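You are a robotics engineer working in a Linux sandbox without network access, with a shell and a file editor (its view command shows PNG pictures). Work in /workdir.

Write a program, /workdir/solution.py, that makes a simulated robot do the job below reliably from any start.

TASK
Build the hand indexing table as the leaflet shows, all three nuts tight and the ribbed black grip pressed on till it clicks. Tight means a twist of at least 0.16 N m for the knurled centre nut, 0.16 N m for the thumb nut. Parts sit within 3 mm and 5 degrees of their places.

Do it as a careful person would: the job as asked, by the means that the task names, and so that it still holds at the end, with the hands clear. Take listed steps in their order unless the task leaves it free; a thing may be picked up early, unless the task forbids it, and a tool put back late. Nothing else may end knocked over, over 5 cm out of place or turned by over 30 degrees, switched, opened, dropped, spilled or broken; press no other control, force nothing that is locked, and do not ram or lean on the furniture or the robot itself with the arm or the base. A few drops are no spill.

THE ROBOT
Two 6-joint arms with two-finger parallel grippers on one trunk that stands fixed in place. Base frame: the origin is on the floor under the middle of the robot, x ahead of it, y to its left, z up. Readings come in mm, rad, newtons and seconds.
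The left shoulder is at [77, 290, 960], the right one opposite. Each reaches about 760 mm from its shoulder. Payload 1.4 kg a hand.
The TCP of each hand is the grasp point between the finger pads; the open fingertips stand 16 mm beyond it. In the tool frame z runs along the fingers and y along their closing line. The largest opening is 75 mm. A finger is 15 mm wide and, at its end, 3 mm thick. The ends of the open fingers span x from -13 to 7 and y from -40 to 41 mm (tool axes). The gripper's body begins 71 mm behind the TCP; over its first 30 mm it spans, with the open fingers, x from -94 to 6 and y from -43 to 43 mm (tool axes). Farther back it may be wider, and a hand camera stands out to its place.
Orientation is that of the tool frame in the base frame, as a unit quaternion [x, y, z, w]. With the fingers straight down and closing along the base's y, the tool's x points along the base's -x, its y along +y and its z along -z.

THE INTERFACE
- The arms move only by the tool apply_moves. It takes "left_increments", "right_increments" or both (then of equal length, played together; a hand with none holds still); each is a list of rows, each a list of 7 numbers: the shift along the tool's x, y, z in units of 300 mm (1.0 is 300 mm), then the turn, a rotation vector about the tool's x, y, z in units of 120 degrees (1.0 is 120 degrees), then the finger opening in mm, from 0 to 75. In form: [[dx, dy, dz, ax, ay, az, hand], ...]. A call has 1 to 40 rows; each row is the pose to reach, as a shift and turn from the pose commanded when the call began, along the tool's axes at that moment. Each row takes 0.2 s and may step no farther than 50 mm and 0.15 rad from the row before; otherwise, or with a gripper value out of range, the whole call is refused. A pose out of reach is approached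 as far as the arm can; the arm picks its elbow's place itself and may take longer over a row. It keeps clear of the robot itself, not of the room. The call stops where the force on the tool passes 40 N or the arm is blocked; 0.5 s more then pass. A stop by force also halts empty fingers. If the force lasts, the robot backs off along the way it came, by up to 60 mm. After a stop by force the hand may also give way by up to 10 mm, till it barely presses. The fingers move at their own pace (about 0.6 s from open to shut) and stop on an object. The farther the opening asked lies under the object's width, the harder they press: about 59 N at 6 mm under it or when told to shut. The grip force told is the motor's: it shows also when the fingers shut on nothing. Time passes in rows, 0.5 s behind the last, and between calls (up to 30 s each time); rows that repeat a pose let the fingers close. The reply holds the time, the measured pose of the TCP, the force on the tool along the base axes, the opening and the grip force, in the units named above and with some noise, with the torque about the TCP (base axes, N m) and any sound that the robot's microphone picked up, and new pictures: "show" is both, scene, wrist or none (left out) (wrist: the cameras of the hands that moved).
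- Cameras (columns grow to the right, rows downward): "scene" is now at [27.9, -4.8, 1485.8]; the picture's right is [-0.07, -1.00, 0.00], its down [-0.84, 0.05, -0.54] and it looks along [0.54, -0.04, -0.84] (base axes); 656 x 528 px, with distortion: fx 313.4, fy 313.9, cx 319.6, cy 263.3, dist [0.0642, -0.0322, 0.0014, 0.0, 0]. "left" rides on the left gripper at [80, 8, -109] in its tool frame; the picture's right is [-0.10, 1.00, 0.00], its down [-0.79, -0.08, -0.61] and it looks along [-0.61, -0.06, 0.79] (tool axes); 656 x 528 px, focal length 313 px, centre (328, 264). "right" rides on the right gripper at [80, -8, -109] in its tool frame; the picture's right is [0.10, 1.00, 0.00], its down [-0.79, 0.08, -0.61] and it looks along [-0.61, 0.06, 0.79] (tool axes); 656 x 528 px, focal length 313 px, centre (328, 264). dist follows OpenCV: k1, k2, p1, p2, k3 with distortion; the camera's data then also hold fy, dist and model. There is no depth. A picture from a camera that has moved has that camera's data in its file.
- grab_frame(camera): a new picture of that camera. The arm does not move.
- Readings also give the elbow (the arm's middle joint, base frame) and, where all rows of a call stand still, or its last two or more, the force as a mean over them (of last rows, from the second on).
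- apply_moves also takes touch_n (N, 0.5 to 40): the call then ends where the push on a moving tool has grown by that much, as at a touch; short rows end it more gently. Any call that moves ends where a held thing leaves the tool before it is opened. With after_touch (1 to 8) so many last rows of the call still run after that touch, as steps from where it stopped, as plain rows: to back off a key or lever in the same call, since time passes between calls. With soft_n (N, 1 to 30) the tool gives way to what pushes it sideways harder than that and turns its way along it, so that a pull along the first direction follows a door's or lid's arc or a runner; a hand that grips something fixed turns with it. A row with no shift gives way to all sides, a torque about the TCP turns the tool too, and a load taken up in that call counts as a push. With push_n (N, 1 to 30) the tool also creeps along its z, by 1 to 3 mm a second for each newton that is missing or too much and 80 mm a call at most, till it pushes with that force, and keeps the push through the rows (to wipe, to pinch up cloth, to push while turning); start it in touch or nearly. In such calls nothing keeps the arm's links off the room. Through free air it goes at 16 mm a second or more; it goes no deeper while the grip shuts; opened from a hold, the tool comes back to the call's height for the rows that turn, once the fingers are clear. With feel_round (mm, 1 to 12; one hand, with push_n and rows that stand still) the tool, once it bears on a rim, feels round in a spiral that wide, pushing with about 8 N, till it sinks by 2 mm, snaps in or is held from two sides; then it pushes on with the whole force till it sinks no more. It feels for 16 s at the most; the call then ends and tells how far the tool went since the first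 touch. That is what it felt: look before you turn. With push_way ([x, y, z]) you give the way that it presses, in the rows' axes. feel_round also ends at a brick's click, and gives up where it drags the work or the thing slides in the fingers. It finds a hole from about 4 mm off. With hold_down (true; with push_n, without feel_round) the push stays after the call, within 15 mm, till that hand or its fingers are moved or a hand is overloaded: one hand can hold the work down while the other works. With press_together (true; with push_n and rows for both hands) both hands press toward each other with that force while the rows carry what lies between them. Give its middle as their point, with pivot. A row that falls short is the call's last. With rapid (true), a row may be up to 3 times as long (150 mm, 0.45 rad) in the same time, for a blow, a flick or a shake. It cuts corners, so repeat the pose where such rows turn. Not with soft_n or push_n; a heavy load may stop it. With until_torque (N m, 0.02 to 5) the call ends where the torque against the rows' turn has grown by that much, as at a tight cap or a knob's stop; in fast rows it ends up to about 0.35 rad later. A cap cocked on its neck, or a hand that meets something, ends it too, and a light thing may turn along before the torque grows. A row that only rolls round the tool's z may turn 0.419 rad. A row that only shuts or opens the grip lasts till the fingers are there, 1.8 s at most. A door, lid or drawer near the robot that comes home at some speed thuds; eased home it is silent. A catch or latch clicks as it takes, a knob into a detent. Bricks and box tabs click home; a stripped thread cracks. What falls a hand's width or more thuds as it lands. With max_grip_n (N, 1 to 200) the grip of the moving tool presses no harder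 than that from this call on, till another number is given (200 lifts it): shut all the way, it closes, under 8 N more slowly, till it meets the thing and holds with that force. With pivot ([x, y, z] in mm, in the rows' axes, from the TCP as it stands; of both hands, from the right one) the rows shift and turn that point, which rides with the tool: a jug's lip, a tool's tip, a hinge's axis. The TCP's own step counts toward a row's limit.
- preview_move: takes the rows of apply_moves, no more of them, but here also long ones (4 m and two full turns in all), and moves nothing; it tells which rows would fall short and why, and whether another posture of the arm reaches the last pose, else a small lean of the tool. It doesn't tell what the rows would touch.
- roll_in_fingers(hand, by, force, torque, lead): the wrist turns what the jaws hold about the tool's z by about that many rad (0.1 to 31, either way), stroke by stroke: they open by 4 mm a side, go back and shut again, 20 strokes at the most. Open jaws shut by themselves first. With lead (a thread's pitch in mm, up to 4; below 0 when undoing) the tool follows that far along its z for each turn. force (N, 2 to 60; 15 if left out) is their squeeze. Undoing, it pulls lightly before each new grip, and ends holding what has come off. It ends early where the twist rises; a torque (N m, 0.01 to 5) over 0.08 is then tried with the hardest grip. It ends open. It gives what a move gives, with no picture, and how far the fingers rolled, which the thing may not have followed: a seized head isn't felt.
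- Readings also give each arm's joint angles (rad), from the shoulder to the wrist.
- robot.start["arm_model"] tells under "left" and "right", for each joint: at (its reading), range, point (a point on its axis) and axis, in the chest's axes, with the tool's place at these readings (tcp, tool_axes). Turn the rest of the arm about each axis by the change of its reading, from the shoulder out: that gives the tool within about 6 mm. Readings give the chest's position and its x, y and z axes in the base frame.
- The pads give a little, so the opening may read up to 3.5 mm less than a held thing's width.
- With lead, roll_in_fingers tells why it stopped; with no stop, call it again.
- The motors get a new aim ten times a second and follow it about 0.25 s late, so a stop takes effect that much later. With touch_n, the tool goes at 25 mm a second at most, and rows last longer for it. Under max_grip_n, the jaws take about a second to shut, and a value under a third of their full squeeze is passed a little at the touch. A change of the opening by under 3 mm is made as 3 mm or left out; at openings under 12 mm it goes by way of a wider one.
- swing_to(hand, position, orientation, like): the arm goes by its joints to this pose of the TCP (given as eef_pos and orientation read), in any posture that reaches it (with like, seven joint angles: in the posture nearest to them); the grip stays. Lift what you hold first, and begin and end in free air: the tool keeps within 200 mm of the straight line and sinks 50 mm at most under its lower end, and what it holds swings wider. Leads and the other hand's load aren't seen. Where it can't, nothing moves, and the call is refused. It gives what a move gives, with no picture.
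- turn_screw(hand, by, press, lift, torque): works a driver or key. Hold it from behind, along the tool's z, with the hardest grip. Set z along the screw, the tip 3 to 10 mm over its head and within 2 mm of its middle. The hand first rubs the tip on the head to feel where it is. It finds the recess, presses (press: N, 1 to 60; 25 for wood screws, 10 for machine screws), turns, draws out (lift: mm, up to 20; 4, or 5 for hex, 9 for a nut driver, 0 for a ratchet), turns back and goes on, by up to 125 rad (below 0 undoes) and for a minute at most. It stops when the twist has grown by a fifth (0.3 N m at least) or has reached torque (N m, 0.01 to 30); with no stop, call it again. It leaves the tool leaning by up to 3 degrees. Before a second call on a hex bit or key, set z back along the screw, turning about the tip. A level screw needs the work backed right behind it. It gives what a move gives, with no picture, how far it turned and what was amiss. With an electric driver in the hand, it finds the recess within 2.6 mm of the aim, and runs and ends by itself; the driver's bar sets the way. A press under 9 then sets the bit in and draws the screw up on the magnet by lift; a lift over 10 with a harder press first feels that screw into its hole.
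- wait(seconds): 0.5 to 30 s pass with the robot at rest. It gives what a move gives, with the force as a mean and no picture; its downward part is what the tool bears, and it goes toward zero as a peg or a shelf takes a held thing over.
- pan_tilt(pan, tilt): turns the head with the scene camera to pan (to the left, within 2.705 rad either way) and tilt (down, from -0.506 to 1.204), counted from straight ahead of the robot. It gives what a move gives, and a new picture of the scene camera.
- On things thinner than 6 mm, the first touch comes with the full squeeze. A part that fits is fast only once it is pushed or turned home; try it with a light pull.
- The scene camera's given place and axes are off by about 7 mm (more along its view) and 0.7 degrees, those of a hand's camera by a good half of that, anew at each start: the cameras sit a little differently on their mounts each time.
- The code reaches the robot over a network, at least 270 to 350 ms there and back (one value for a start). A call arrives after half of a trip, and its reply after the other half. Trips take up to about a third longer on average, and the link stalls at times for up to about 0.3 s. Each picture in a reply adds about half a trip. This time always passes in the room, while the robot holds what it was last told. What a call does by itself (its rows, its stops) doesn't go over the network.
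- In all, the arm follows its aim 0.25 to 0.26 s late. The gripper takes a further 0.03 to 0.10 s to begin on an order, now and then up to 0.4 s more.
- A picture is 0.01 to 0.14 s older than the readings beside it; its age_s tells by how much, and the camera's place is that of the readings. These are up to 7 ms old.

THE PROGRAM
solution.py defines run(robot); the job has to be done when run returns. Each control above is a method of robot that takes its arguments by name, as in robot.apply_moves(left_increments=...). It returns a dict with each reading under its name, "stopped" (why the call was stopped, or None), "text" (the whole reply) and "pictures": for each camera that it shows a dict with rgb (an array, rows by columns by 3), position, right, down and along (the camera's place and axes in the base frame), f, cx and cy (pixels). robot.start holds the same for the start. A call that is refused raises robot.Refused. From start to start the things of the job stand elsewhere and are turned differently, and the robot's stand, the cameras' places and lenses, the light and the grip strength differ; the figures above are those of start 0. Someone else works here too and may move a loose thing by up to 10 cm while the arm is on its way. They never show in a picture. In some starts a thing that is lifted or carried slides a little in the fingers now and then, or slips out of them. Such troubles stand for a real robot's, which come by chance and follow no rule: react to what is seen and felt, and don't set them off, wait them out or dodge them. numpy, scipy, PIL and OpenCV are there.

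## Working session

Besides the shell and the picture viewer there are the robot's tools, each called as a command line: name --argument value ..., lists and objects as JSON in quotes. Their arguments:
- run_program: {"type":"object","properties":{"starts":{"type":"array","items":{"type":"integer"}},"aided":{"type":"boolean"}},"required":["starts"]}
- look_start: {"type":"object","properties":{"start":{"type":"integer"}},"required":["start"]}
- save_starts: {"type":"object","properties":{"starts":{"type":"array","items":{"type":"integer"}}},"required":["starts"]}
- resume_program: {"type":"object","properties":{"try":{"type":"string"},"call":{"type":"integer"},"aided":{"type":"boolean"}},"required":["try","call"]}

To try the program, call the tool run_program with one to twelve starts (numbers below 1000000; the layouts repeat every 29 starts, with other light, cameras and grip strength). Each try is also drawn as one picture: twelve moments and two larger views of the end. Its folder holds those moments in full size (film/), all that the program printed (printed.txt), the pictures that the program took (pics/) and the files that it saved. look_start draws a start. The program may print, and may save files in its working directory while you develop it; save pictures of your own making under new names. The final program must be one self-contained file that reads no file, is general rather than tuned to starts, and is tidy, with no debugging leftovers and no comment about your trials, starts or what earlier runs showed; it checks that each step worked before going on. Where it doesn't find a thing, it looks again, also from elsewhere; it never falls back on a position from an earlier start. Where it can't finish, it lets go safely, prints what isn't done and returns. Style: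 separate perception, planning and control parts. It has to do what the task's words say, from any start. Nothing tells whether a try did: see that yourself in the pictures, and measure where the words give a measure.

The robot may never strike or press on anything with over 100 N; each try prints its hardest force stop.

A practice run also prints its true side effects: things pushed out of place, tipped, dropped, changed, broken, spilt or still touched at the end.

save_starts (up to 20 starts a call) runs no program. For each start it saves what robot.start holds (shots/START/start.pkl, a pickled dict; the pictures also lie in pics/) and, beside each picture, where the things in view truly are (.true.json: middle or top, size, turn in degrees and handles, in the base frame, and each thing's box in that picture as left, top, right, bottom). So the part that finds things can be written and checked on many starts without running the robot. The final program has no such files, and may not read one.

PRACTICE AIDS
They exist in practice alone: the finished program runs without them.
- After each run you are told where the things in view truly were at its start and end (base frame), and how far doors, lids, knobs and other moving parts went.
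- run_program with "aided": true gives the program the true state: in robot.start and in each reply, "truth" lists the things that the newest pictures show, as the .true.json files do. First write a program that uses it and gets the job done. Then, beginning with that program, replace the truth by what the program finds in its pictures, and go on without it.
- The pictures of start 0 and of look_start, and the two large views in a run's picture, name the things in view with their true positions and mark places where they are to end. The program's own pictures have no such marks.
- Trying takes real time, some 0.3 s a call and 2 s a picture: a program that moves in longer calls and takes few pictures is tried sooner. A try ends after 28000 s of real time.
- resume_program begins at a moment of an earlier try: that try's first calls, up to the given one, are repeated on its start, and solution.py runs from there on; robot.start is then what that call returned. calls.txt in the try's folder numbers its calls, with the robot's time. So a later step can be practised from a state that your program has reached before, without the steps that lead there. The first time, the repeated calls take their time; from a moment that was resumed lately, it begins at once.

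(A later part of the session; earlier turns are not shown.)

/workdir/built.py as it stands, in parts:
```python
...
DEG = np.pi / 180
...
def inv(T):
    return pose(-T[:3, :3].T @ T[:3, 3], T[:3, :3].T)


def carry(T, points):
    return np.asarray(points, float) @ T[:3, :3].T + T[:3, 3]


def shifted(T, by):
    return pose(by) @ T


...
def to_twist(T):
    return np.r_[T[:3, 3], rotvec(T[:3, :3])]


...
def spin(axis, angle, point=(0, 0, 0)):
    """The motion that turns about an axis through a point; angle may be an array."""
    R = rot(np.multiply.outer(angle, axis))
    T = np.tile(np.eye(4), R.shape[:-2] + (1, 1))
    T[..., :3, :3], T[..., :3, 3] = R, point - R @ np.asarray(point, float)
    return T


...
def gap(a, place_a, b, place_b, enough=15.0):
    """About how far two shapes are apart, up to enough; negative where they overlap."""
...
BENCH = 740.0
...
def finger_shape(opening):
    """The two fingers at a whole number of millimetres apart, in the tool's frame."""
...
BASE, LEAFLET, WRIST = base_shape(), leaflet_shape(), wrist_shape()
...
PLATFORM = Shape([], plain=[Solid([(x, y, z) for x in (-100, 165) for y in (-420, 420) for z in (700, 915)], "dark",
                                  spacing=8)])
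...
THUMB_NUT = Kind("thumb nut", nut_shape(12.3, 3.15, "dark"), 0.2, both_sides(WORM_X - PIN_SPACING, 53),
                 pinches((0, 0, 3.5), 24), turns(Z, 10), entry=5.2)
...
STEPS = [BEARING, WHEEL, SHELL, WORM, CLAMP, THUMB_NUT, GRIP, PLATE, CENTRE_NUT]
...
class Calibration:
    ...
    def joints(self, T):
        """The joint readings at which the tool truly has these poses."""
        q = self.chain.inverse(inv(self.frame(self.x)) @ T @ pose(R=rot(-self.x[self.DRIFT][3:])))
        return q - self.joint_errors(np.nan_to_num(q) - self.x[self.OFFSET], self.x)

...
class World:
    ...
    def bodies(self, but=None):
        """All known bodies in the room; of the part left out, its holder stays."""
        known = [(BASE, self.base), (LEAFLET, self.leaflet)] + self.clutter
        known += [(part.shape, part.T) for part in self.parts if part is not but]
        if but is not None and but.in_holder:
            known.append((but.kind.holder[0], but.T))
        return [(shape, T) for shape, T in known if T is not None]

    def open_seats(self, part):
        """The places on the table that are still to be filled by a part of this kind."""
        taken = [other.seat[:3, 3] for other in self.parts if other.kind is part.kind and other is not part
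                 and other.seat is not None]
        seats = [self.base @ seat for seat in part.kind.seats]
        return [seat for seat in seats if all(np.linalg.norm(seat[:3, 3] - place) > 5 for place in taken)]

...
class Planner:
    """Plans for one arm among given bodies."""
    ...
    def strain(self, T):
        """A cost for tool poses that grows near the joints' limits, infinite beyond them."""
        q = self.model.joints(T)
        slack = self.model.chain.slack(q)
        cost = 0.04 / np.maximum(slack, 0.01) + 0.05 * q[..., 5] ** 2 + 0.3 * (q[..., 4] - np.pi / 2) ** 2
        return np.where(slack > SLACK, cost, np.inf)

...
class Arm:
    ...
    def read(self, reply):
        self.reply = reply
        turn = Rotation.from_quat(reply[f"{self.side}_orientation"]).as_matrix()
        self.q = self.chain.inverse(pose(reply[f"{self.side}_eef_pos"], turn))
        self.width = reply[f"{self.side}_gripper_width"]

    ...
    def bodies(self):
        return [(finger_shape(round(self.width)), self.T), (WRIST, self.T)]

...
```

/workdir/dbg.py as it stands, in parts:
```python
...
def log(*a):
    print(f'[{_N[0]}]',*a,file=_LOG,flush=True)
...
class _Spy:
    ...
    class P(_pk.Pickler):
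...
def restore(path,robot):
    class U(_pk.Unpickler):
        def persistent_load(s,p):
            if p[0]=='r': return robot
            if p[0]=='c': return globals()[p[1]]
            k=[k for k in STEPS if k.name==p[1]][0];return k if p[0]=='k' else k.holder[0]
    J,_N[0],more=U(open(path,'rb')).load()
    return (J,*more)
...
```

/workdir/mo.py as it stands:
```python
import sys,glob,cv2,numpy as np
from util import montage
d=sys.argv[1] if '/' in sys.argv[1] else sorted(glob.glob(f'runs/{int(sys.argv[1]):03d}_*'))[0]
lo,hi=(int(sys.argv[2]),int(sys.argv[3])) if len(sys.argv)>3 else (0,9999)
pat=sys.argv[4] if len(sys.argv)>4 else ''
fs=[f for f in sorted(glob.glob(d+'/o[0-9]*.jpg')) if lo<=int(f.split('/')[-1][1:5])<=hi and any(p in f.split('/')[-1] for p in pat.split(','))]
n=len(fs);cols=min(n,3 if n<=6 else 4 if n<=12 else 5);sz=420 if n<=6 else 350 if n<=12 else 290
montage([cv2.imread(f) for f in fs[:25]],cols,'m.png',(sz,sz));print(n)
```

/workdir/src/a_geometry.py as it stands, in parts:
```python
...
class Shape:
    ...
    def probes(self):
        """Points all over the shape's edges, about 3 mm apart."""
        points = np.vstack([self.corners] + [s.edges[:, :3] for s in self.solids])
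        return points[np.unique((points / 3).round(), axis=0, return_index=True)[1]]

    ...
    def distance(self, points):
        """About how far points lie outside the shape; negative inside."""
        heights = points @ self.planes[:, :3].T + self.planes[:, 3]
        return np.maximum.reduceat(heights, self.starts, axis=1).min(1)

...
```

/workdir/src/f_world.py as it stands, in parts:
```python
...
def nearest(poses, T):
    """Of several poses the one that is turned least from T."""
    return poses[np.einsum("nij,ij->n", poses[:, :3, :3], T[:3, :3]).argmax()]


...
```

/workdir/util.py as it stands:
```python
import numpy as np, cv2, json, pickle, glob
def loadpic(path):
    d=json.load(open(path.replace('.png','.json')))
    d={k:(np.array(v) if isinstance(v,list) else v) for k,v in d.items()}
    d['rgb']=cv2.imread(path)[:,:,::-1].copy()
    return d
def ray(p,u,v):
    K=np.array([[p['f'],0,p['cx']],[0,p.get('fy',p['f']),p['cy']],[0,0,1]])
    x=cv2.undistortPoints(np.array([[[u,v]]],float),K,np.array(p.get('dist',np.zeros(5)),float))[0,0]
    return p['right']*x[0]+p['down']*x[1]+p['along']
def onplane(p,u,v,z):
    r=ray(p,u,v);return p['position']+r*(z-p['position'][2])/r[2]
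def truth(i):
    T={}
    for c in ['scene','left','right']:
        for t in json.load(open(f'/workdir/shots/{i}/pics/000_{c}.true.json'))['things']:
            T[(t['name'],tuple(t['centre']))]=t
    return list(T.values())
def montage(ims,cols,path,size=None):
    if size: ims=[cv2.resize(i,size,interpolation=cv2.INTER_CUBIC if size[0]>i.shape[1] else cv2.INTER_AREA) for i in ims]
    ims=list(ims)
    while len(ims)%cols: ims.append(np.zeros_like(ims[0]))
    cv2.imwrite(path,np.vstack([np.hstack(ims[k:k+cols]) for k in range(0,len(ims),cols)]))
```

run_program --starts '[0,2,17,14]'

```text
start 0: the program ran to its end; ended at 869 s after 333 calls; force stops 0; side effects: none; picture: runs/025_start0/film.png
truly, at the start (base frame, mm): thrust bearing middle [450.0, 317.0, 748.0], turned -53.0 degrees; worm wheel middle [450.0, -99.0, 755.0], turned -153.0 degrees; slotted face plate middle [532.0, 151.0, 753.0], turned -3.0 degrees; worm shaft middle [628.0, -136.0, 760.0], turned 20.0 degrees; half shell middle [614.0, 158.0, 748.0], turned -32.0 degrees; saddle clamp middle [526.0, -264.0, 748.0], turned 113.0 degrees; half shell middle [420.0, -339.0, 748.0], turned -113.0 degrees; saddle clamp middle [645.0, -9.0, 748.0], turned 142.0 degrees; thumb nut middle [375.0, -48.0, 747.0], turned 79.0 degrees; thumb nut middle [426.0, 50.0, 747.0], turned -36.0 degrees; knurled centre nut middle [333.0, 77.0, 747.0], turned -59.0 degrees; ribbed hand grip middle [404.0, -246.0, 764.0], turned -108.0 degrees; brown sample mailer left front ear middle [364.0, -613.0, 741.0], turned to -0.0 degrees (shut 90.0, open 0.0); sample gear middle [455.0, -438.0, 749.0], turned -90.0 degrees; brown sample mailer left inner wall middle [450.0, -537.0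, 741.0], turned to 0.0 degrees (shut 90.0, open 0.0); brown sample mailer left wall top middle [450.0, -570.0, 741.0], turned to 0.0 degrees (shut 90.0, open 0.0)
truly, at the end (base frame, mm): worm wheel middle [555.0, 23.0, 786.0], turned -134.0 degrees; slotted face plate middle [532.0, 151.0, 753.0], turned -3.0 degrees; worm shaft middle [511.0, 13.0, 777.0], turned 0.0 degrees; half shell middle [511.0, 67.0, 769.0], turned -90.0 degrees; saddle clamp middle [511.0, -21.0, 785.0], turned 90.0 degrees; half shell middle [511.0, -21.0, 769.0], turned -90.0 degrees; saddle clamp middle [511.0, 67.0, 785.0], turned 91.0 degrees; thumb nut middle [494.0, -21.0, 806.0], turned 45.0 degrees; thumb nut middle [494.0, 67.0, 800.0], turned -20.0 degrees; knurled centre nut middle [333.0, 77.0, 747.0], turned -59.0 degrees; ribbed hand grip middle [404.0, -246.0, 764.0], turned -108.0 degrees; sample gear middle [455.0, -438.0, 749.0], turned -90.0 degrees; brown sample mailer left front ear middle [364.0, -613.0, 741.0], turned to -0.0 degrees (shut 90.0, open 0.0); brown sample mailer left inner wall middle [450.0, -537.0, 741.0], turned to 0.0 degrees (shut 90.0, open 0.0); knob holder middle [404.0, -247.0, 744.0], turned -108.0 degrees; brown sample mailer left wall top middle [450.0, -570.0, 741.0], turned to 0.0 degrees (shut 90.0, open 0.0)
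truly, parts that move: brown sample mailer left front ear turns from 90 (shut) to 0 (open) degrees: -0 at the start, -0 to -0 on the way, -0 at the end; brown sample mailer left inner wall turns from 90 (shut) to 0 (open) degrees: 0 at the start, 0 to 0 on the way, 0 at the end; brown sample mailer left wall top turns from 90 (shut) to 0 (open) degrees: 0 at the start, 0 to 0 on the way, 0 at the end
thumb nut: it doesn't catch its thread
thumb nut: there is no free way for the right arm
thumb nut: there is no free way for the right arm
thumb nut: there is no free way for the right arm
thumb nut: there is no free way for the right arm
thumb nut: there is no free way for the right arm
thumb nut: there is no free way for the right arm
thumb nut: there is no free way for the right arm
thumb nut: there is no free way for the right arm
thumb nut: there is no free way for the right arm
thumb nut: there is no free way for the right arm
thumb nut: there is no free way for the right arm
thumb nut: there is no free way for the right arm
Not fitted: thumb nut, hand grip, face plate, centre nut

start 2: the program ran to its end; ended at 1397 s after 505 calls; force stops 0; side effects: none; picture: runs/025_start2/film.png
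truly, at the start (base frame, mm): thrust bearing middle [322.0, 98.0, 748.0], turned 166.0 degrees; worm wheel middle [466.0, 272.0, 755.0], turned -34.0 degrees; slotted face plate middle [531.0, 394.0, 753.0], turned -162.0 degrees; worm shaft middle [449.0, -6.0, 760.0], turned 4.0 degrees; half shell middle [593.0, 33.0, 748.0], turned -178.0 degrees; saddle clamp middle [558.0, -90.0, 748.0], turned 172.0 degrees; half shell middle [332.0, -183.0, 748.0], turned 87.0 degrees; saddle clamp middle [340.0, 237.0, 748.0], turned -140.0 degrees; thumb nut middle [323.0, -110.0, 747.0], turned -38.0 degrees; thumb nut middle [538.0, 173.0, 747.0], turned -80.0 degrees; knurled centre nut middle [365.0, 387.0, 747.0], turned 20.0 degrees; ribbed hand grip middle [502.0, -192.0, 764.0], turned -78.0 degrees; worm holder middle [449.0, 4.0, 751.0], turned -89.0 degrees; knob holder middle [503.0, -193.0, 744.0], turned -78.0 degrees; sample gear middle [355.0, -338.0, 749.0], turned -90.0 degrees
truly, at the end (base frame, mm): slotted face plate middle [455.0, 123.0, 814.0], turned -180.0 degrees; worm shaft middle [411.0, 113.0, 777.0], turned 180.0 degrees; half shell middle [411.0, 167.0, 769.0], turned 90.0 degrees; saddle clamp middle [411.0, 167.0, 785.0], turned 90.0 degrees; half shell middle [411.0, 79.0, 769.0], turned 90.0 degrees; saddle clamp middle [411.0, 79.0, 785.0], turned 90.0 degrees; thumb nut middle [394.0, 167.0, 800.0], turned -6.0 degrees; thumb nut middle [394.0, 79.0, 800.0], turned 51.0 degrees; knurled centre nut middle [455.0, 123.0, 834.0], turned -148.0 degrees; ribbed hand grip middle [411.0, 50.0, 777.0], turned 0.0 degrees; brown sample mailer left front ear middle [264.0, -513.0, 741.0], turned to -0.0 degrees (shut 90.0, open 0.0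); brown sample mailer left inner wall middle [350.0, -437.0, 741.0], turned to 0.0 degrees (shut 90.0, open 0.0); brown sample mailer left wall top middle [350.0, -470.0, 741.0], turned to 0.0 degrees (shut 90.0, open 0.0); brown sample mailer left outer wall middle [350.0, -504.0, 741.0], turned to -0.0 degrees (shut 90.0, open 0.0); sample gear middle [355.0, -338.0, 749.0], turned -90.0 degrees; brown sample mailer front wall middle [263.0, -633.0, 741.0], turned to 0.0 degrees (shut 90.0, open 0.0)
truly, parts that move: brown sample mailer left front ear turns from 90 (shut) to 0 (open) degrees: -0 at the start, -0 to -0 on the way, -0 at the end; brown sample mailer left inner wall turns from 90 (shut) to 0 (open) degrees: 0 at the start, 0 to 0 on the way, 0 at the end; brown sample mailer left wall top turns from 90 (shut) to 0 (open) degrees: 0 at the start, 0 to 0 on the way, 0 at the end; brown sample mailer left outer wall turns from 90 (shut) to 0 (open) degrees: -0 at the start, -0 to -0 on the way, -0 at the end; brown sample mailer front wall turns from 90 (shut) to 0 (open) degrees: 0 at the start, 0 to 0 on the way, 0 at the end
half shell: as it truly lies, it can't be taken in the way that was planned
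thumb nut: it doesn't lie as it did a moment ago
thumb nut: it doesn't catch its thread
centre nut: the left arm stopped: stopped in row 26 (left hand): the held thing left the tool; the commanded pose is now the measured one
centre nut: the left arm stopped: stopped in row 13 (left hand): the held thing left the tool; the commanded pose is now the measured one
The table is built.

start 17: the program ran to its end; ended at 1335 s after 469 calls; force stops 0; side effects: none; picture: runs/025_start17/film.png
truly, at the start (base frame, mm): thrust bearing middle [449.0, 108.0, 748.0], turned 26.0 degrees; worm wheel middle [307.0, 206.0, 755.0], turned -14.0 degrees; slotted face plate middle [436.0, 309.0, 753.0], turned -122.0 degrees; worm shaft middle [505.0, -152.0, 760.0], turned -15.0 degrees; half shell middle [428.0, -123.0, 748.0], turned -119.0 degrees; saddle clamp middle [306.0, -306.0, 748.0], turned 19.0 degrees; half shell middle [225.0, 30.0, 748.0], turned -153.0 degrees; saddle clamp middle [439.0, -290.0, 748.0], turned -49.0 degrees; thumb nut middle [299.0, 23.0, 747.0], turned -62.0 degrees; thumb nut middle [240.0, -60.0, 747.0], turned -111.0 degrees; knurled centre nut middle [365.0, 98.0, 747.0], turned 123.0 degrees; ribbed hand grip middle [541.0, -263.0, 764.0], turned -93.0 degrees; worm holder middle [508.0, -143.0, 751.0], turned -108.0 degrees; knob holder middle [540.0, -264.0, 744.0], turned -93.0 degrees; sample gear middle [355.0, -438.0, 749.0], turned -90.0 degrees; hand table leaflet middle [667.0, 112.0, 873.0], turned -92.0 degrees
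truly, at the end (base frame, mm): thrust bearing middle [455.0, 23.0, 762.0], turned -171.0 degrees; worm wheel middle [455.0, 23.0, 786.0], turned -134.0 degrees; slotted face plate middle [455.0, 23.0, 814.0], turned 90.0 degrees; worm shaft middle [411.0, 14.0, 777.0], turned 180.0 degrees; half shell middle [411.0, -21.0, 769.0], turned -90.0 degrees; saddle clamp middle [411.0, 67.0, 785.0], turned 90.0 degrees; half shell middle [411.0, 67.0, 769.0], turned 90.0 degrees; saddle clamp middle [411.0, -21.0, 785.0], turned 90.0 degrees; thumb nut middle [394.0, 67.0, 800.0], turned 20.0 degrees; thumb nut middle [394.0, -21.0, 800.0], turned -20.0 degrees; knurled centre nut middle [455.0, 23.0, 834.0], turned 4.0 degrees; ribbed hand grip middle [411.0, -49.0, 777.0], turned 0.0 degrees; sample gear middle [355.0, -438.0, 749.0], turned -90.0 degrees; brown sample mailer left inner wall middle [350.0, -537.0, 741.0], turned to 0.0 degrees (shut 90.0, open 0.0); brown sample mailer left wall top middle [350.0, -570.0, 741.0], turned to 0.0 degrees (shut 90.0, open 0.0); brown sample mailer left front ear middle [264.0, -613.0, 741.0], turned to -0.0 degrees (shut 90.0, open 0.0)
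truly, parts that move: brown sample mailer left inner wall turns from 90 (shut) to 0 (open) degrees: 0 at the start, 0 to 0 on the way, 0 at the end; brown sample mailer left wall top turns from 90 (shut) to 0 (open) degrees: 0 at the start, 0 to 0 on the way, 0 at the end; brown sample mailer left outer wall turns from 90 (shut) to 0 (open) degrees: -0 at the start, -0 to -0 on the way, -0 at the end; brown sample mailer left front ear turns from 90 (shut) to 0 (open) degrees: -0 at the start, -0 to -0 on the way, -0 at the end
half shell: as it truly lies, it can't be taken in the way that was planned
thumb nut: it doesn't lie as it did a moment ago
The table is built.

start 14: the program ran to its end; ended at 700 s after 268 calls; force stops 0; side effects: none; picture: runs/025_start14/film.png
truly, at the start (base frame, mm): thrust bearing middle [283.0, 230.0, 748.0], turned -64.0 degrees; worm wheel middle [316.0, -5.0, 755.0], turned -97.0 degrees; slotted face plate middle [448.0, 263.0, 753.0], turned -167.0 degrees; worm shaft middle [489.0, -110.0, 760.0], turned 2.0 degrees; half shell middle [410.0, -315.0, 748.0], turned -70.0 degrees; saddle clamp middle [381.0, -164.0, 748.0], turned -11.0 degrees; half shell middle [398.0, -246.0, 748.0], turned -37.0 degrees; saddle clamp middle [297.0, -186.0, 748.0], turned 26.0 degrees; thumb nut middle [560.0, -86.0, 747.0], turned -156.0 degrees; thumb nut middle [511.0, -290.0, 747.0], turned -1.0 degrees; knurled centre nut middle [451.0, 130.0, 747.0], turned 54.0 degrees; ribbed hand grip middle [582.0, -301.0, 764.0], turned -76.0 degrees; worm holder middle [489.0, -100.0, 751.0], turned -91.0 degrees; sample gear middle [405.0, -438.0, 749.0], turned -90.0 degrees; knob holder middle [582.0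, -301.0, 744.0], turned -76.0 degrees; brown sample mailer left inner wall middle [400.0, -537.0, 741.0], turned to 0.0 degrees (shut 90.0, open 0.0)
truly, at the end (base frame, mm): thrust bearing middle [505.0, 23.0, 762.0], turned 175.0 degrees; worm wheel middle [505.0, 23.0, 786.0], turned 50.0 degrees; slotted face plate middle [448.0, 263.0, 753.0], turned -167.0 degrees; worm shaft middle [461.0, 14.0, 777.0], turned -180.0 degrees; half shell middle [461.0, -21.0, 769.0], turned -90.0 degrees; saddle clamp middle [461.0, -21.0, 785.0], turned 90.0 degrees; half shell middle [461.0, 67.0, 769.0], turned -90.0 degrees; saddle clamp middle [461.0, 67.0, 785.0], turned 90.0 degrees; thumb nut middle [560.0, -86.0, 747.0], turned -156.0 degrees; thumb nut middle [444.0, -21.0, 800.0], turned 115.0 degrees; knurled centre nut middle [451.0, 130.0, 747.0], turned 54.0 degrees; ribbed hand grip middle [582.0, -301.0, 764.0], turned -76.0 degrees; sample gear middle [405.0, -438.0, 749.0], turned -90.0 degrees; brown sample mailer left inner wall middle [400.0, -537.0, 741.0], turned to 0.0 degrees (shut 90.0, open 0.0); brown sample mailer left front ear middle [314.0, -613.0, 741.0], turned to -0.0 degrees (shut 90.0, open 0.0); brown sample mailer left wall top middle [400.0, -570.0, 741.0], turned to 0.0 degrees (shut 90.0, open 0.0)
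truly, parts that move: brown sample mailer left inner wall turns from 90 (shut) to 0 (open) degrees: 0 at the start, 0 to 0 on the way, 0 at the end; brown sample mailer left front ear turns from 90 (shut) to 0 (open) degrees: -0 at the start, -0 to -0 on the way, -0 at the end; brown sample mailer left wall top turns from 90 (shut) to 0 (open) degrees: 0 at the start, 0 to 0 on the way, 0 at the end
thumb nut: the left arm stopped: stopped in row 25 (left hand): the held thing left the tool; the commanded pose is now the measured one
thumb nut: there is no free way for the left arm
thumb nut: there is no free way for the left arm
thumb nut: there is no free way for the left arm
thumb nut: there is no free way for the left arm
thumb nut: there is no free way for the left arm
thumb nut: there is no free way for the left arm
thumb nut: there is no free way for the left arm
thumb nut: there is no free way for the left arm
thumb nut: there is no free way for the left arm
thumb nut: there is no free way for the left arm
thumb nut: there is no free way for the left arm
thumb nut: there is no free way for the left arm
Not fitted: thumb nut, thumb nut, hand grip, face plate, centre nut
```

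```bash
cd /workdir; cat > lg.sh <<'E'
#!/bin/bash
# lg.sh try from to [all]
awk -v a=${2:-0} -v b=${3:-9999} '{n=substr($1,2)+0; if(n>=a&&n<=b)print}' runs/$1/log.txt | if [ -z "$4" ]; then grep -v "see_.* ok\|snapshot\|see_neigh\|settle"; else cat; fi | cut -c1-190
E
chmod +x lg.sh; ./lg.sh 025_start0 | grep -v "   turn" | uniq | head -90
```

```text
[27] == thrust bearing left final lean 25 t 81.2
[40]    feed 0 depth 71.5 aside [-3.6  2.2  0. ] f 0.50 off 74.1
[42]    feed 1 depth 70.4 aside [ 0.7 -0.5  0. ] f 0.50 off 69.8
[49]    feed 0 depth 0.0 aside [-0.3 -0.2  0. ] f 0.50 off 0.1
[53]    seat thrust bearing short -0.6 tilt 0.8 [-0.27  0.52 -0.34  0.43 -0.69  0.01]
[55] == worm wheel left final lean 30 t 138.1
[74]    feed 0 depth 0.2 aside [-0.3  0.2  0. ] f 0.50 off 0.4
[78]    seat worm wheel short 0.2 tilt 0.9 [ 0.42 -0.62 -0.46 -0.57 -0.68  0.56]
[81] == half shell right final lean 15 t 194.4
[95]    feed 0 depth -0.1 aside [0.1 0.  0. ] f 0.50 off -0.2
[99]    seat half shell short 0.6 tilt 1.0 [-1.89 -0.27 -1.74 -0.64  0.76  0.36]
[102] == half shell left STAGE lean 25 t 244.2
[117] == half shell right final lean 30 t 285.9
[130]    feed 0 depth 12.7 aside [ 1.3 -0.1  0. ] f 0.50 off 12.0
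[133]    feed 0 depth -0.8 aside [-1.9 -0.5  0. ] f 0.50 off 0.2
[137]    seat half shell short 0.5 tilt 1.6 [ 2.69 -0.42 -1.63 -1.07 -1.16 -1.12]
[139] == worm shaft right final lean 45 t 332.6
[152]    feed 0 depth 6.3 aside [-2.1 -3.7  0. ] f 0.50 off 6.9
[154]    feed 1 depth 1.8 aside [0.9 0.6 0. ] f 0.50 off 1.4
[158]    seat worm shaft short -0.2 tilt 0.5 [-0.36 -0.43  0.1  -0.05  0.62  0.53]
[160] == saddle clamp right final lean 10 t 380.1
[174]    feed 0 depth -0.2 aside [-0.3 -0.2  0. ] f 0.50 off -0.6
[178]    seat saddle clamp short 5.8 tilt 7.2 [ 0.43 -2.49 -1.08 -7.09 -1.03  0.49]
[180]    seat saddle clamp short 2.1 tilt 3.8 [ 0.76  1.7  -0.33  3.76 -0.54  0.3 ]
[182] == saddle clamp right final lean 40 t 430.7
[194]    feed 0 depth 23.2 aside [-4.1 -5.1  0. ] f 0.50 off 24.5
[196]    feed 1 depth 21.7 aside [-0.4  0.4  0. ] f 0.50 off 21.8
[198]    feed 2 depth 21.5 aside [-0.2  0.   0. ] f 0.64 off 21.5
[201]    feed 0 depth 1.6 aside [0.5 0.4 0. ] f 0.80 off 1.4
[205]    seat saddle clamp short 0.8 tilt 0.9 [ 5.72  0.05 -2.16  0.67 -0.59  0.97]
[208] == thumb nut left final lean 0 t 494.1
[220]    feed 0 depth 1.2 aside [0.1 0.2 0. ] f 0.50 off 1.4
[220]    first stroke 8 6
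[223]    pull 0.6886734819094045
[228]    seat thumb nut short 5.4 tilt 1.1 [-0.2  -0.2   5.01  0.28  1.09 -0.56]
[228]    stroke left 27 0.16000000000000003
[276]    twists [0.14, 0.4]
[280]    seat thumb nut short 0.6 tilt 4.1 [ 1.2   1.04 -1.44  3.37 -2.25 -0.2 ]
[283] == thumb nut right final lean 0 t 755.9
[285] see_base right base NO sup [0.51] n 72 d [ 0.52 -0.01 -0.17  0.05 -0.08 -0.04] cam moved [0. 0. 0.] 0.3s
[297]    feed 0 depth 0.7 aside [-0.3  0.1  0. ] f 0.50 off 0.9
[297]    first stroke 3 2
[300]    pull 4.570303127743614
[301] TROUBLE it doesn't catch its thread
[312] == thumb nut left final lean 20 t 824.0
[324]    feed 0 depth 1.4 aside [-0.  0.  0.] f 0.50 off 1.4
[324]    first stroke 15 8
[327]    pull 0.4230133125274733
[332]    seat thumb nut short 4.3 tilt 0.7 [ 0.53  2.03  6.37 -0.06 -0.67  0.28]
[332]    stroke right 27 0.16000000000000003
[333] TROUBLE there is no free way for the right arm
[333]    stroke right 27 0.16000000000000003
[333] TROUBLE there is no free way for the right arm
[333]    stroke right 27 0.16000000000000003
[333] TROUBLE there is no free way for the right arm
[333]    stroke right 27 0.16000000000000003
[333] TROUBLE there is no free way for the right arm
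[333]    stroke right 27 0.16000000000000003
[333] TROUBLE there is no free way for the right arm
[333]    stroke right 27 0.16000000000000003
[333] TROUBLE there is no free way for the right arm
[333]    stroke right 27 0.16000000000000003
[333] TROUBLE there is no free way for the right arm
[333]    stroke right 27 0.16000000000000003
[333] TROUBLE there is no free way for the right arm
[333]    stroke right 27 0.16000000000000003
[333] TROUBLE there is no free way for the right arm
[333]    stroke right 27 0.16000000000000003
[333] TROUBLE there is no free way for the right arm
[333]    stroke right 27 0.16000000000000003
[333] TROUBLE there is no free way for the right arm
[333]    stroke right 27 0.16000000000000003
[333] TROUBLE there is no free way for the right arm
```

```bash
cd /workdir && ./lg.sh 025_start14 225 | uniq; echo; ./lg.sh 025_start2 235 | grep -v feed
```

```text
[227]    seat thumb nut short 4.3 tilt 2.1 [ 0.24  1.45  6.72  1.93 -0.78 -0.77]
[227]    stroke left 27 0.04000000000000001
[235]    turn 0.05 lag [ 0.1 -0.7  0.2 -1.  -0.7 -0.7] w 24.1 31.1
[238]    turn 0.01 lag [ 0.1 -0.3 -0.5 -0.2 -0.7 -1. ] w 24.1 31.7
[241]    turn 0.05 lag [ 0.  -0.6  0.1 -0.8 -1.1 -0.9] w 23.7 35.1
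[244]    turn 0.01 lag [ 0.2 -0.4 -0.4 -0.4 -0.8 -0.8] w 24.1 32.1
[247]    turn -0.01 lag [ 0.  -0.6  0.  -0.7 -1.2 -0.6] w 23.5 32.5
[250]    turn 0.03 lag [ 0.1 -0.4 -0.7 -0.3 -1.1 -0.5] w 24.1 31.6
[253]    turn 0.01 lag [-0.  -0.2 -0.7 -0.1 -1.1 -0.6] w 23.7 32.7
[256]    turn 0.03 lag [ 0.2 -0.8  0.1 -0.7 -1.  -0.9] w 24.1 32.0
[259]    turn 0.07 lag [ 0.  -0.4 -0.3 -0.4 -1.1 -0.9] w 23.5 35.5
[262]    turn -0.01 lag [ 0.  -0.8  0.3 -0.8 -1.1 -0.9] w 24.1 31.7
[265] apply_moves {'stopped': 'stopped in row 25 (left hand): the held thing left the tool; the commanded pose is now the measured one'}
[265] TROUBLE the left arm stopped: stopped in row 25 (left hand): the held thing left the tool; the commanded pose is now the measured one
[267]    stroke left 27 0.04000000000000001
[267] TROUBLE there is no free way for the left arm
[267]    stroke left 27 0.04000000000000001
[267] TROUBLE there is no free way for the left arm
[267]    stroke left 27 0.04000000000000001
[267] TROUBLE there is no free way for the left arm
[267]    stroke left 27 0.04000000000000001
[267] TROUBLE there is no free way for the left arm
[267]    stroke left 27 0.04000000000000001
[267] TROUBLE there is no free way for the left arm
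[267]    stroke left 27 0.04000000000000001
[267] TROUBLE there is no free way for the left arm
[267]    stroke left 27 0.04000000000000001
[267] TROUBLE there is no free way for the left arm
[267]    stroke left 27 0.04000000000000001
[267] TROUBLE there is no free way for the left arm
[267]    stroke left 27 0.04000000000000001
[267] TROUBLE there is no free way for the left arm
[267]    stroke left 27 0.04000000000000001
[267] TROUBLE there is no free way for the left arm
[267]    stroke left 27 0.04000000000000001
[267] TROUBLE there is no free way for the left arm
[267]    stroke left 27 0.04000000000000001
[267] TROUBLE there is no free way for the left arm

[236]    turn 0.02 lag [ 0.  -0.4  0.3  0.2 -0.3 -0.5] w 23.5 30.5
[239]    turn 0.07 lag [ 0.  -0.2  0.1  0.4 -0.2 -0.6] w 23.9 30.5
[242]    turn 0.01 lag [-0.  -0.5  0.5 -0.1 -0.3 -0.6] w 23.5 30.7
[245]    turn 0.06 lag [ 0.1 -0.3  0.2  0.1 -0.4 -0.2] w 23.9 30.3
[248]    turn 0.02 lag [ 0.  -0.3 -0.   0.5 -0.2 -0.5] w 23.5 34.3
[251]    turn 0.01 lag [ 0.2 -0.4  0.1  0.4 -0.3 -0.5] w 23.9 30.4
[254]    turn 0.01 lag [-0.  -0.5  0.3  0.2 -0.3 -0.4] w 23.5 31.0
[257]    turn 0.17 lag [ 0.2 -0.  -0.   0.5  0.3 -1. ] w 23.8 29.5
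[262]    twists [0.18, 0.32]
[266]    seat thumb nut short -0.1 tilt 2.0 [ 0.97  0.95 -2.42  1.74 -0.98 -0.62]
[268] == thumb nut left final lean 0 t 689.7
[270] see_part left thumb nut NO sup [0.03] n 136 d [-1.51  2.51  0.16  0.01 -0.   -3.13] cam moved [0. 0. 0.] 0.2s
[270] TROUBLE it doesn't lie as it did a moment ago
[274] see_part left thumb nut NO sup [0.02] n 130 d [-8.69 -6.23 -0.25 -0.01  0.01  3.57] cam moved [0. 0. 0.] 0.2s
[276] == thumb nut left final lean 10 t 712.4
[289]    first stroke 6 3
[292]    pull 7.3982017107696265
[293] TROUBLE it doesn't catch its thread
[304] == thumb nut right final lean 5 t 775.6
[317]    first stroke 4 2
[320]    pull 0.7903143725463906
[325]    seat thumb nut short 6.3 tilt 2.7 [-0.74 -0.31  4.77  0.22  2.7  -0.15]
[325]    stroke left 27 0.0
[333]    turn 0.06 lag [ 0.1 -0.1  0.3 -0.1 -0.2 -0.5] w 23.9 30.5
[336]    turn 0.06 lag [ 0.2 -0.2  0.1  0.2  0.  -0.1] w 23.5 33.3
[339]    turn 0.01 lag [ 0.2 -0.2  0.   0.3  0.2 -0.3] w 23.9 30.4
[342]    turn -0.01 lag [ 0.1 -0.3  0.1  0.2  0.  -0.5] w 23.4 30.5
[345]    turn 0.04 lag [ 0.2 -0.2 -0.   0.4  0.2 -0.4] w 23.9 30.9
[348]    turn 0.07 lag [ 0.4 -0.3  0.2  0.1  0.4 -0.3] w 23.5 30.8
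[351]    turn 0.02 lag [ 0.2 -0.2 -0.   0.3 -0.2 -0.4] w 23.9 29.7
[354]    turn 0.07 lag [ 0.1 -0.3  0.2  0.1  0.  -0.6] w 23.4 30.1
[357]    turn 0.05 lag [ 0.3 -0.  -0.3  0.6  0.  -0.3] w 23.9 30.9
[360]    turn 0.03 lag [ 0.2 -0.3  0.1  0.3  0.  -0.4] w 23.4 34.4
[363]    turn 0.24 lag [ 0.2 -0.3  0.3  0.2  0.3 -1.5] w 23.5 28.4
[367]    twists [0.27]
[371]    seat thumb nut short 0.1 tilt 1.5 [-0.14 -0.88 -1.33 -1.47  0.45 -0.3 ]
[374] see_base right base NO sup [0.91] n 28 d [-0.25 -0.2  -0.26 -0.03  0.    0.01] cam moved [0. 0. 0.] 0.3s
[374] == hand grip right final lean 15 t 1013.1
[392] apply_moves {'heard': 'snap'}
[394]    pull 3.2361500905390486
[399]    seat hand grip short 1.8 tilt 0.3 [-0.23 -2.02  0.48 -0.12  1.14  0.29]
[402] == face plate left final lean 10 t 1080.0
[420]    seat face plate short -0.7 tilt 0.3 [-0.56  0.24  0.23  0.08  0.25  0.07]
[422] == centre nut left final lean 5 t 1132.0
[436]    first stroke 27 13
[439]    pull 0.1627523574255747
[444]    seat centre nut short 5.9 tilt 2.5 [-0.01  1.24  8.    2.51  0.37  0.44]
[444]    stroke left 27 0.0
[451]    turn 0.05 lag [ 0.  -0.5  0.4 -0.1  0.2 -0.4] w 31.0 28.4
[454]    turn 0.04 lag [ 0.1 -0.8  1.  -0.7  0.2 -0.3] w 30.4 30.5
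[457]    turn 0.05 lag [ 0.1 -0.7  0.9 -0.6  0.2 -0.7] w 30.8 27.4
[460]    turn 0.04 lag [ 0.1 -0.8  1.  -0.7  0.2 -0.6] w 30.2 27.6
[463]    turn 0.01 lag [ 0.1 -0.8  0.9 -0.6  0.4 -0.5] w 30.8 27.7
[466]    turn 0.03 lag [ 0.2 -0.5  0.6 -0.4  0.3 -0.1] w 30.2 27.4
[469]    turn 0.07 lag [-0.  -0.5  0.6 -0.3  0.2 -0.3] w 30.9 28.1
[472]    turn 0.0 lag [ 0.  -0.8  0.9 -0.5  0.1 -0.5] w 30.2 29.5
[475]    turn 0.05 lag [ 0.1 -0.8  1.  -0.6  0.4 -0.5] w 30.9 26.8
[478] apply_moves {'stopped': 'stopped in row 26 (left hand): the held thing left the tool; the commanded pose is now the measured one'}
[478] TROUBLE the left arm stopped: stopped in row 26 (left hand): the held thing left the tool; the commanded pose is now the measured one
[480]    stroke left 27 0.0
[487] apply_moves {'stopped': 'stopped in row 13 (left hand): the held thing left the tool; the commanded pose is now the measured one'}
[487] TROUBLE the left arm stopped: stopped in row 13 (left hand): the held thing left the tool; the commanded pose is now the measured one
[489]    stroke left 27 0.0
[496]    turn 0.28 lag [ 0.  -0.2  0.6 -0.1  0.3 -2. ] w 30.2 28.7
[500]    twists [0.43]
[504]    seat centre nut short -0.9 tilt 1.2 [-0.27  0.02 -0.5   0.05  1.16 -0.57]
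```

```bash
cd /workdir && ./lg.sh 025_start2 267 293 all; python3 mo.py runs/025_start2 268 290 part,load
```

```text
[268] see_base left base ok sup [0.57] n 682 d [ 1.22  1.04  0.26 -0.05 -0.05  0.18] cam moved [-1.12 -1.28 -0.29] 0.2s
[268] see_part left thumb nut ok sup [0.7 0.7] n 136 d [ 0.12 -0.62  1.03  0.16  0.07 -2.92] cam moved [-0.01  0.04 -0.03] 0.2s
[268] == thumb nut left final lean 0 t 689.7
[269]   settle l err [-0.7 -3.2  2.7] extra weight -0.64 w 34.9
[270] see_base left base ok sup [0.57] n 522 d [-0.13 -0.35  0.5  -0.08  0.04  0.1 ] cam moved [ 0.02  0.1  -0.44] 0.2s
[270] see_part left thumb nut NO sup [0.03] n 136 d [-1.51  2.51  0.16  0.01 -0.   -3.13] cam moved [0. 0. 0.] 0.2s
[270] TROUBLE it doesn't lie as it did a moment ago
[274] see_base left base ok sup [0.59] n 638 d [-0.03 -0.52  0.57  0.06 -0.05 -0.15] cam moved [-0.04  0.57 -0.55] 0.2s
[274] see_part left thumb nut NO sup [0.02] n 130 d [-8.69 -6.23 -0.25 -0.01  0.01  3.57] cam moved [0. 0. 0.] 0.2s
[274] see_part left thumb nut ok sup [0.02 0.6 ] n 108 d [-0.55  0.96  0.15  0.06 -0.17  0.05] cam moved [ 0.03  0.01 -0.  ] 0.1s
[276] see_base left base ok sup [0.67] n 458 d [ 1.06  1.22  0.02 -0.24  0.05  0.2 ] cam moved [-0.94 -2.12  0.24] 0.1s
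[276] see_part left thumb nut ok sup [0.63 0.64] n 134 d [-1.14 -1.16  1.9  -0.1  -0.04 -0.06] cam moved [ 0.01 -0.04 -0.26] 0.3s
[276] == thumb nut left final lean 10 t 712.4
[277]   settle l err [ 0.4  1.1 -0.9] extra weight 0.15 w 43.9
[278] see_base left base ok sup [0.69] n 301 d [-0.05 -0.62  0.55 -0.16  0.2   0.13] cam moved [-0.29  0.02 -0.01] 0.1s
[278] see_part left thumb nut ok sup [0.6 0.6] n 134 d [1.85 0.69 2.21 0.04 0.01 1.94] cam moved [-0.13 -0.01 -0.36] 0.3s
[285] see_base left base ok sup [0.52] n 932 d [-1.27 -0.94  0.18  0.02  0.09 -0.13] cam moved [ 1.04  0.75 -0.24] 0.3s
[285] see_load left thumb nut ok sup [0.48 0.49] n 111 d [-0.52 -0.53  1.01 -0.57  1.06 -0.02] cam moved [0. 0. 0.] 0.1s
[286]   settle l err [-0.4  0.5 -2. ] extra weight 0.95 w 23.8
[287] see_base left base ok sup [0.55] n 640 d [-0.23  0.54  0.2   0.01 -0.06  0.04] cam moved [ 0.32 -0.42 -0.08] 0.3s
[287] see_load left thumb nut ok sup [0.54 0.54] n 98 d [-0.48  2.01 -0.64  2.87  0.55 -0.02] cam moved [0. 0. 0.] 0.1s
[289] see_base left base ok sup [0.56] n 595 d [ 0.02  0.26 -0.28  0.01 -0.04  0.05] cam moved [ 0.06 -0.14  0.28] 0.3s
[289] see_load left thumb nut ok sup [0.57 0.57] n 98 d [ 0.17  0.12  0.19  0.8  -0.31 -0.25] cam moved [0. 0. 0.] 0.1s
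[289]    feed 0 depth 1.8 aside [-0.4  0.3  0. ] f 0.50 off 2.4
[289]    first stroke 6 3
[292]    pull 7.3982017107696265
[293] TROUBLE it doesn't catch its thread
8
```

View /workdir/m.png

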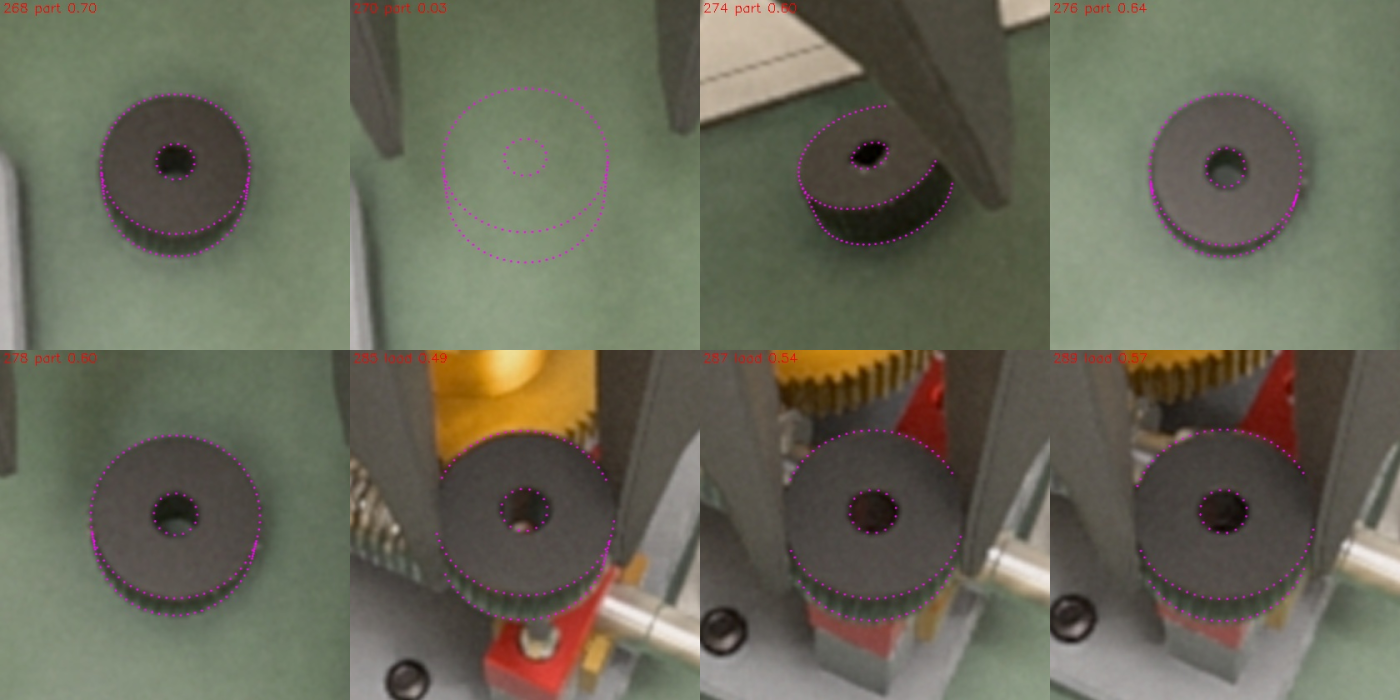

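```bash
cd /workdir && export OMP_NUM_THREADS=1 OPENBLAS_NUM_THREADS=1 && cat > dv.py <<'E'
# offline: the program with its dev tools, and snapshots of tries
import glob,sys,pickle,json,time,types,os
os.makedirs('/tmp/dv',exist_ok=True);_cwd=os.getcwd();os.chdir('/tmp/dv')
_src=''.join(open(f).read() for f in sorted(glob.glob('/workdir/src/*.py')))+open('/workdir/dbg.py').read()
open('/workdir/built.py','w').write(_src)
_m=types.ModuleType('solution');sys.modules['solution']=_m;_m.RESUME=None
exec(compile(_src,'/workdir/built.py','exec'),_m.__dict__);os.chdir(_cwd)
globals().update({k:v for k,v in _m.__dict__.items() if not k.startswith('__')})
sys.path.insert(0,'/workdir');import util
from util import montage
def snap(run,n=None):
    ns=sorted(int(f.split('snap')[-1][:-4]) for f in glob.glob(f'/workdir/runs/{run}/snap*.pkl'))
    k=max(x for x in ns if n is None or x<=n);return restore(f'/workdir/runs/{run}/snap{k}.pkl',None)[0]
def fits(run): return pickle.load(open(f'/workdir/runs/{run}/dbg.pkl','rb'))
nm={id(BASE):'base',id(LEAFLET):'leaf',id(PLATFORM):'platf',id(WRIST):'wrist',**{id(k.shape):k.name for k in STEPS},**{id(k.holder[j]):k.name+'H' for k in STEPS if k.holder for j in (0,1)}}
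def why(P,T,op):
    r=[]
    for n,sh,m in(('fing',finger_shape(round(op)),0),('wrist',WRIST,6)):
        r.append((round(float(carry(T,sh.corners)[:,2].min()-BENCH-m),1),n,'bench'))
        for o,w in P.bodies: r.append((round(float(gap(sh,T,o,w,25)-m),1),n,nm.get(id(o))))
    return min(r,key=lambda e:e[0])
E
cat > t12.py <<'E'
from dv import *
J=snap('025_start2',289);F,R=fits('025_start2');W=J.world
f=[f for f in F if f['n']==289 and f['what']=='see_load'][0]
hold=f['mount']@f['T'];arm=J.hands.arms[0];part=[p for p in W.parts if p.kind is THUMB_NUT and not p.fitted][0]
cur=f['cam']@f['T'];print(to_twist(inv(W.base)@cur),inv(hold))
goal=nearest(W.open_seats(part)[0]@THUMB_NUT.alike,cur)
T=shifted(goal@inv(hold),2.2*Z);P=Planner(arm,W.bodies(part))
for a in range(-45,46,15): 
    t=spin(Z,a*DEG,goal[:3,3])@T;print(a,P.strain(t),why(P,t,33),(arm.model.joints(t)/DEG).round())
E
python3 t12.py
```

```text
[-59.97 -44.3   58.44   0.01  -0.03  -1.58] [[ 0.5  -0.86  0.09 -1.03]
 [-0.84 -0.5  -0.19  2.06]
 [ 0.21  0.02 -0.98 17.76]
 [ 0.    0.    0.    1.  ]]
-45 0.24492552530848927 (6.9, 'fing', 'saddle clamp') [31. 61. 54. 78. 88. 15.]
-30 0.19409164209576377 (5.8, 'fing', 'base') [28. 59. 59. 75. 85. 28.]
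-15 0.16124272698237618 (0.8, 'fing', 'base') [26. 55. 66. 71. 83. 40.]
0 0.15050194344149614 (4.4, 'fing', 'saddle clamp') [24. 51. 74. 65. 81. 53.]
15 0.15720177470236024 (3.1, 'fing', 'base') [23. 46. 83. 58. 79. 67.]
30 0.17753434735274506 (-0.8, 'fing', 'base') [22. 41. 91. 52. 78. 82.]
45 0.2646604874273535 (4.2, 'fing', 'saddle clamp') [ 22.  36. 100.  45.  78.  97.]
```

```bash
cd /workdir && export OMP_NUM_THREADS=1 OPENBLAS_NUM_THREADS=1 && cat >> t12.py <<'E'
t=spin(Z,30*DEG,goal[:3,3])@T;f=finger_shape(33)
p=carry(inv(W.base)@t,f.probes);d=BASE.distance(p);print(p[d.argmin()],d.min())
p=carry(inv(t)@W.base,BASE.probes);d=f.distance(p);print(BASE.probes[d.argmin()],p[d.argmin()],d.min())
print(to_twist(inv(W.base)@goal),[to_twist(inv(W.base)@s)[:3] for s in W.open_seats(part)])
E
python3 t12.py | tail -3
```

```text
[ 2.39 -2.99 93.22] 0.22150484898246248
[-0.77 -3.88 93.  ] [-56.34 -31.56 -33.46] -0.8212445715200953
[-60.6  -44.    53.    -0.    -0.    -1.57] [array([-60.6, -44. ,  53. ])]
```

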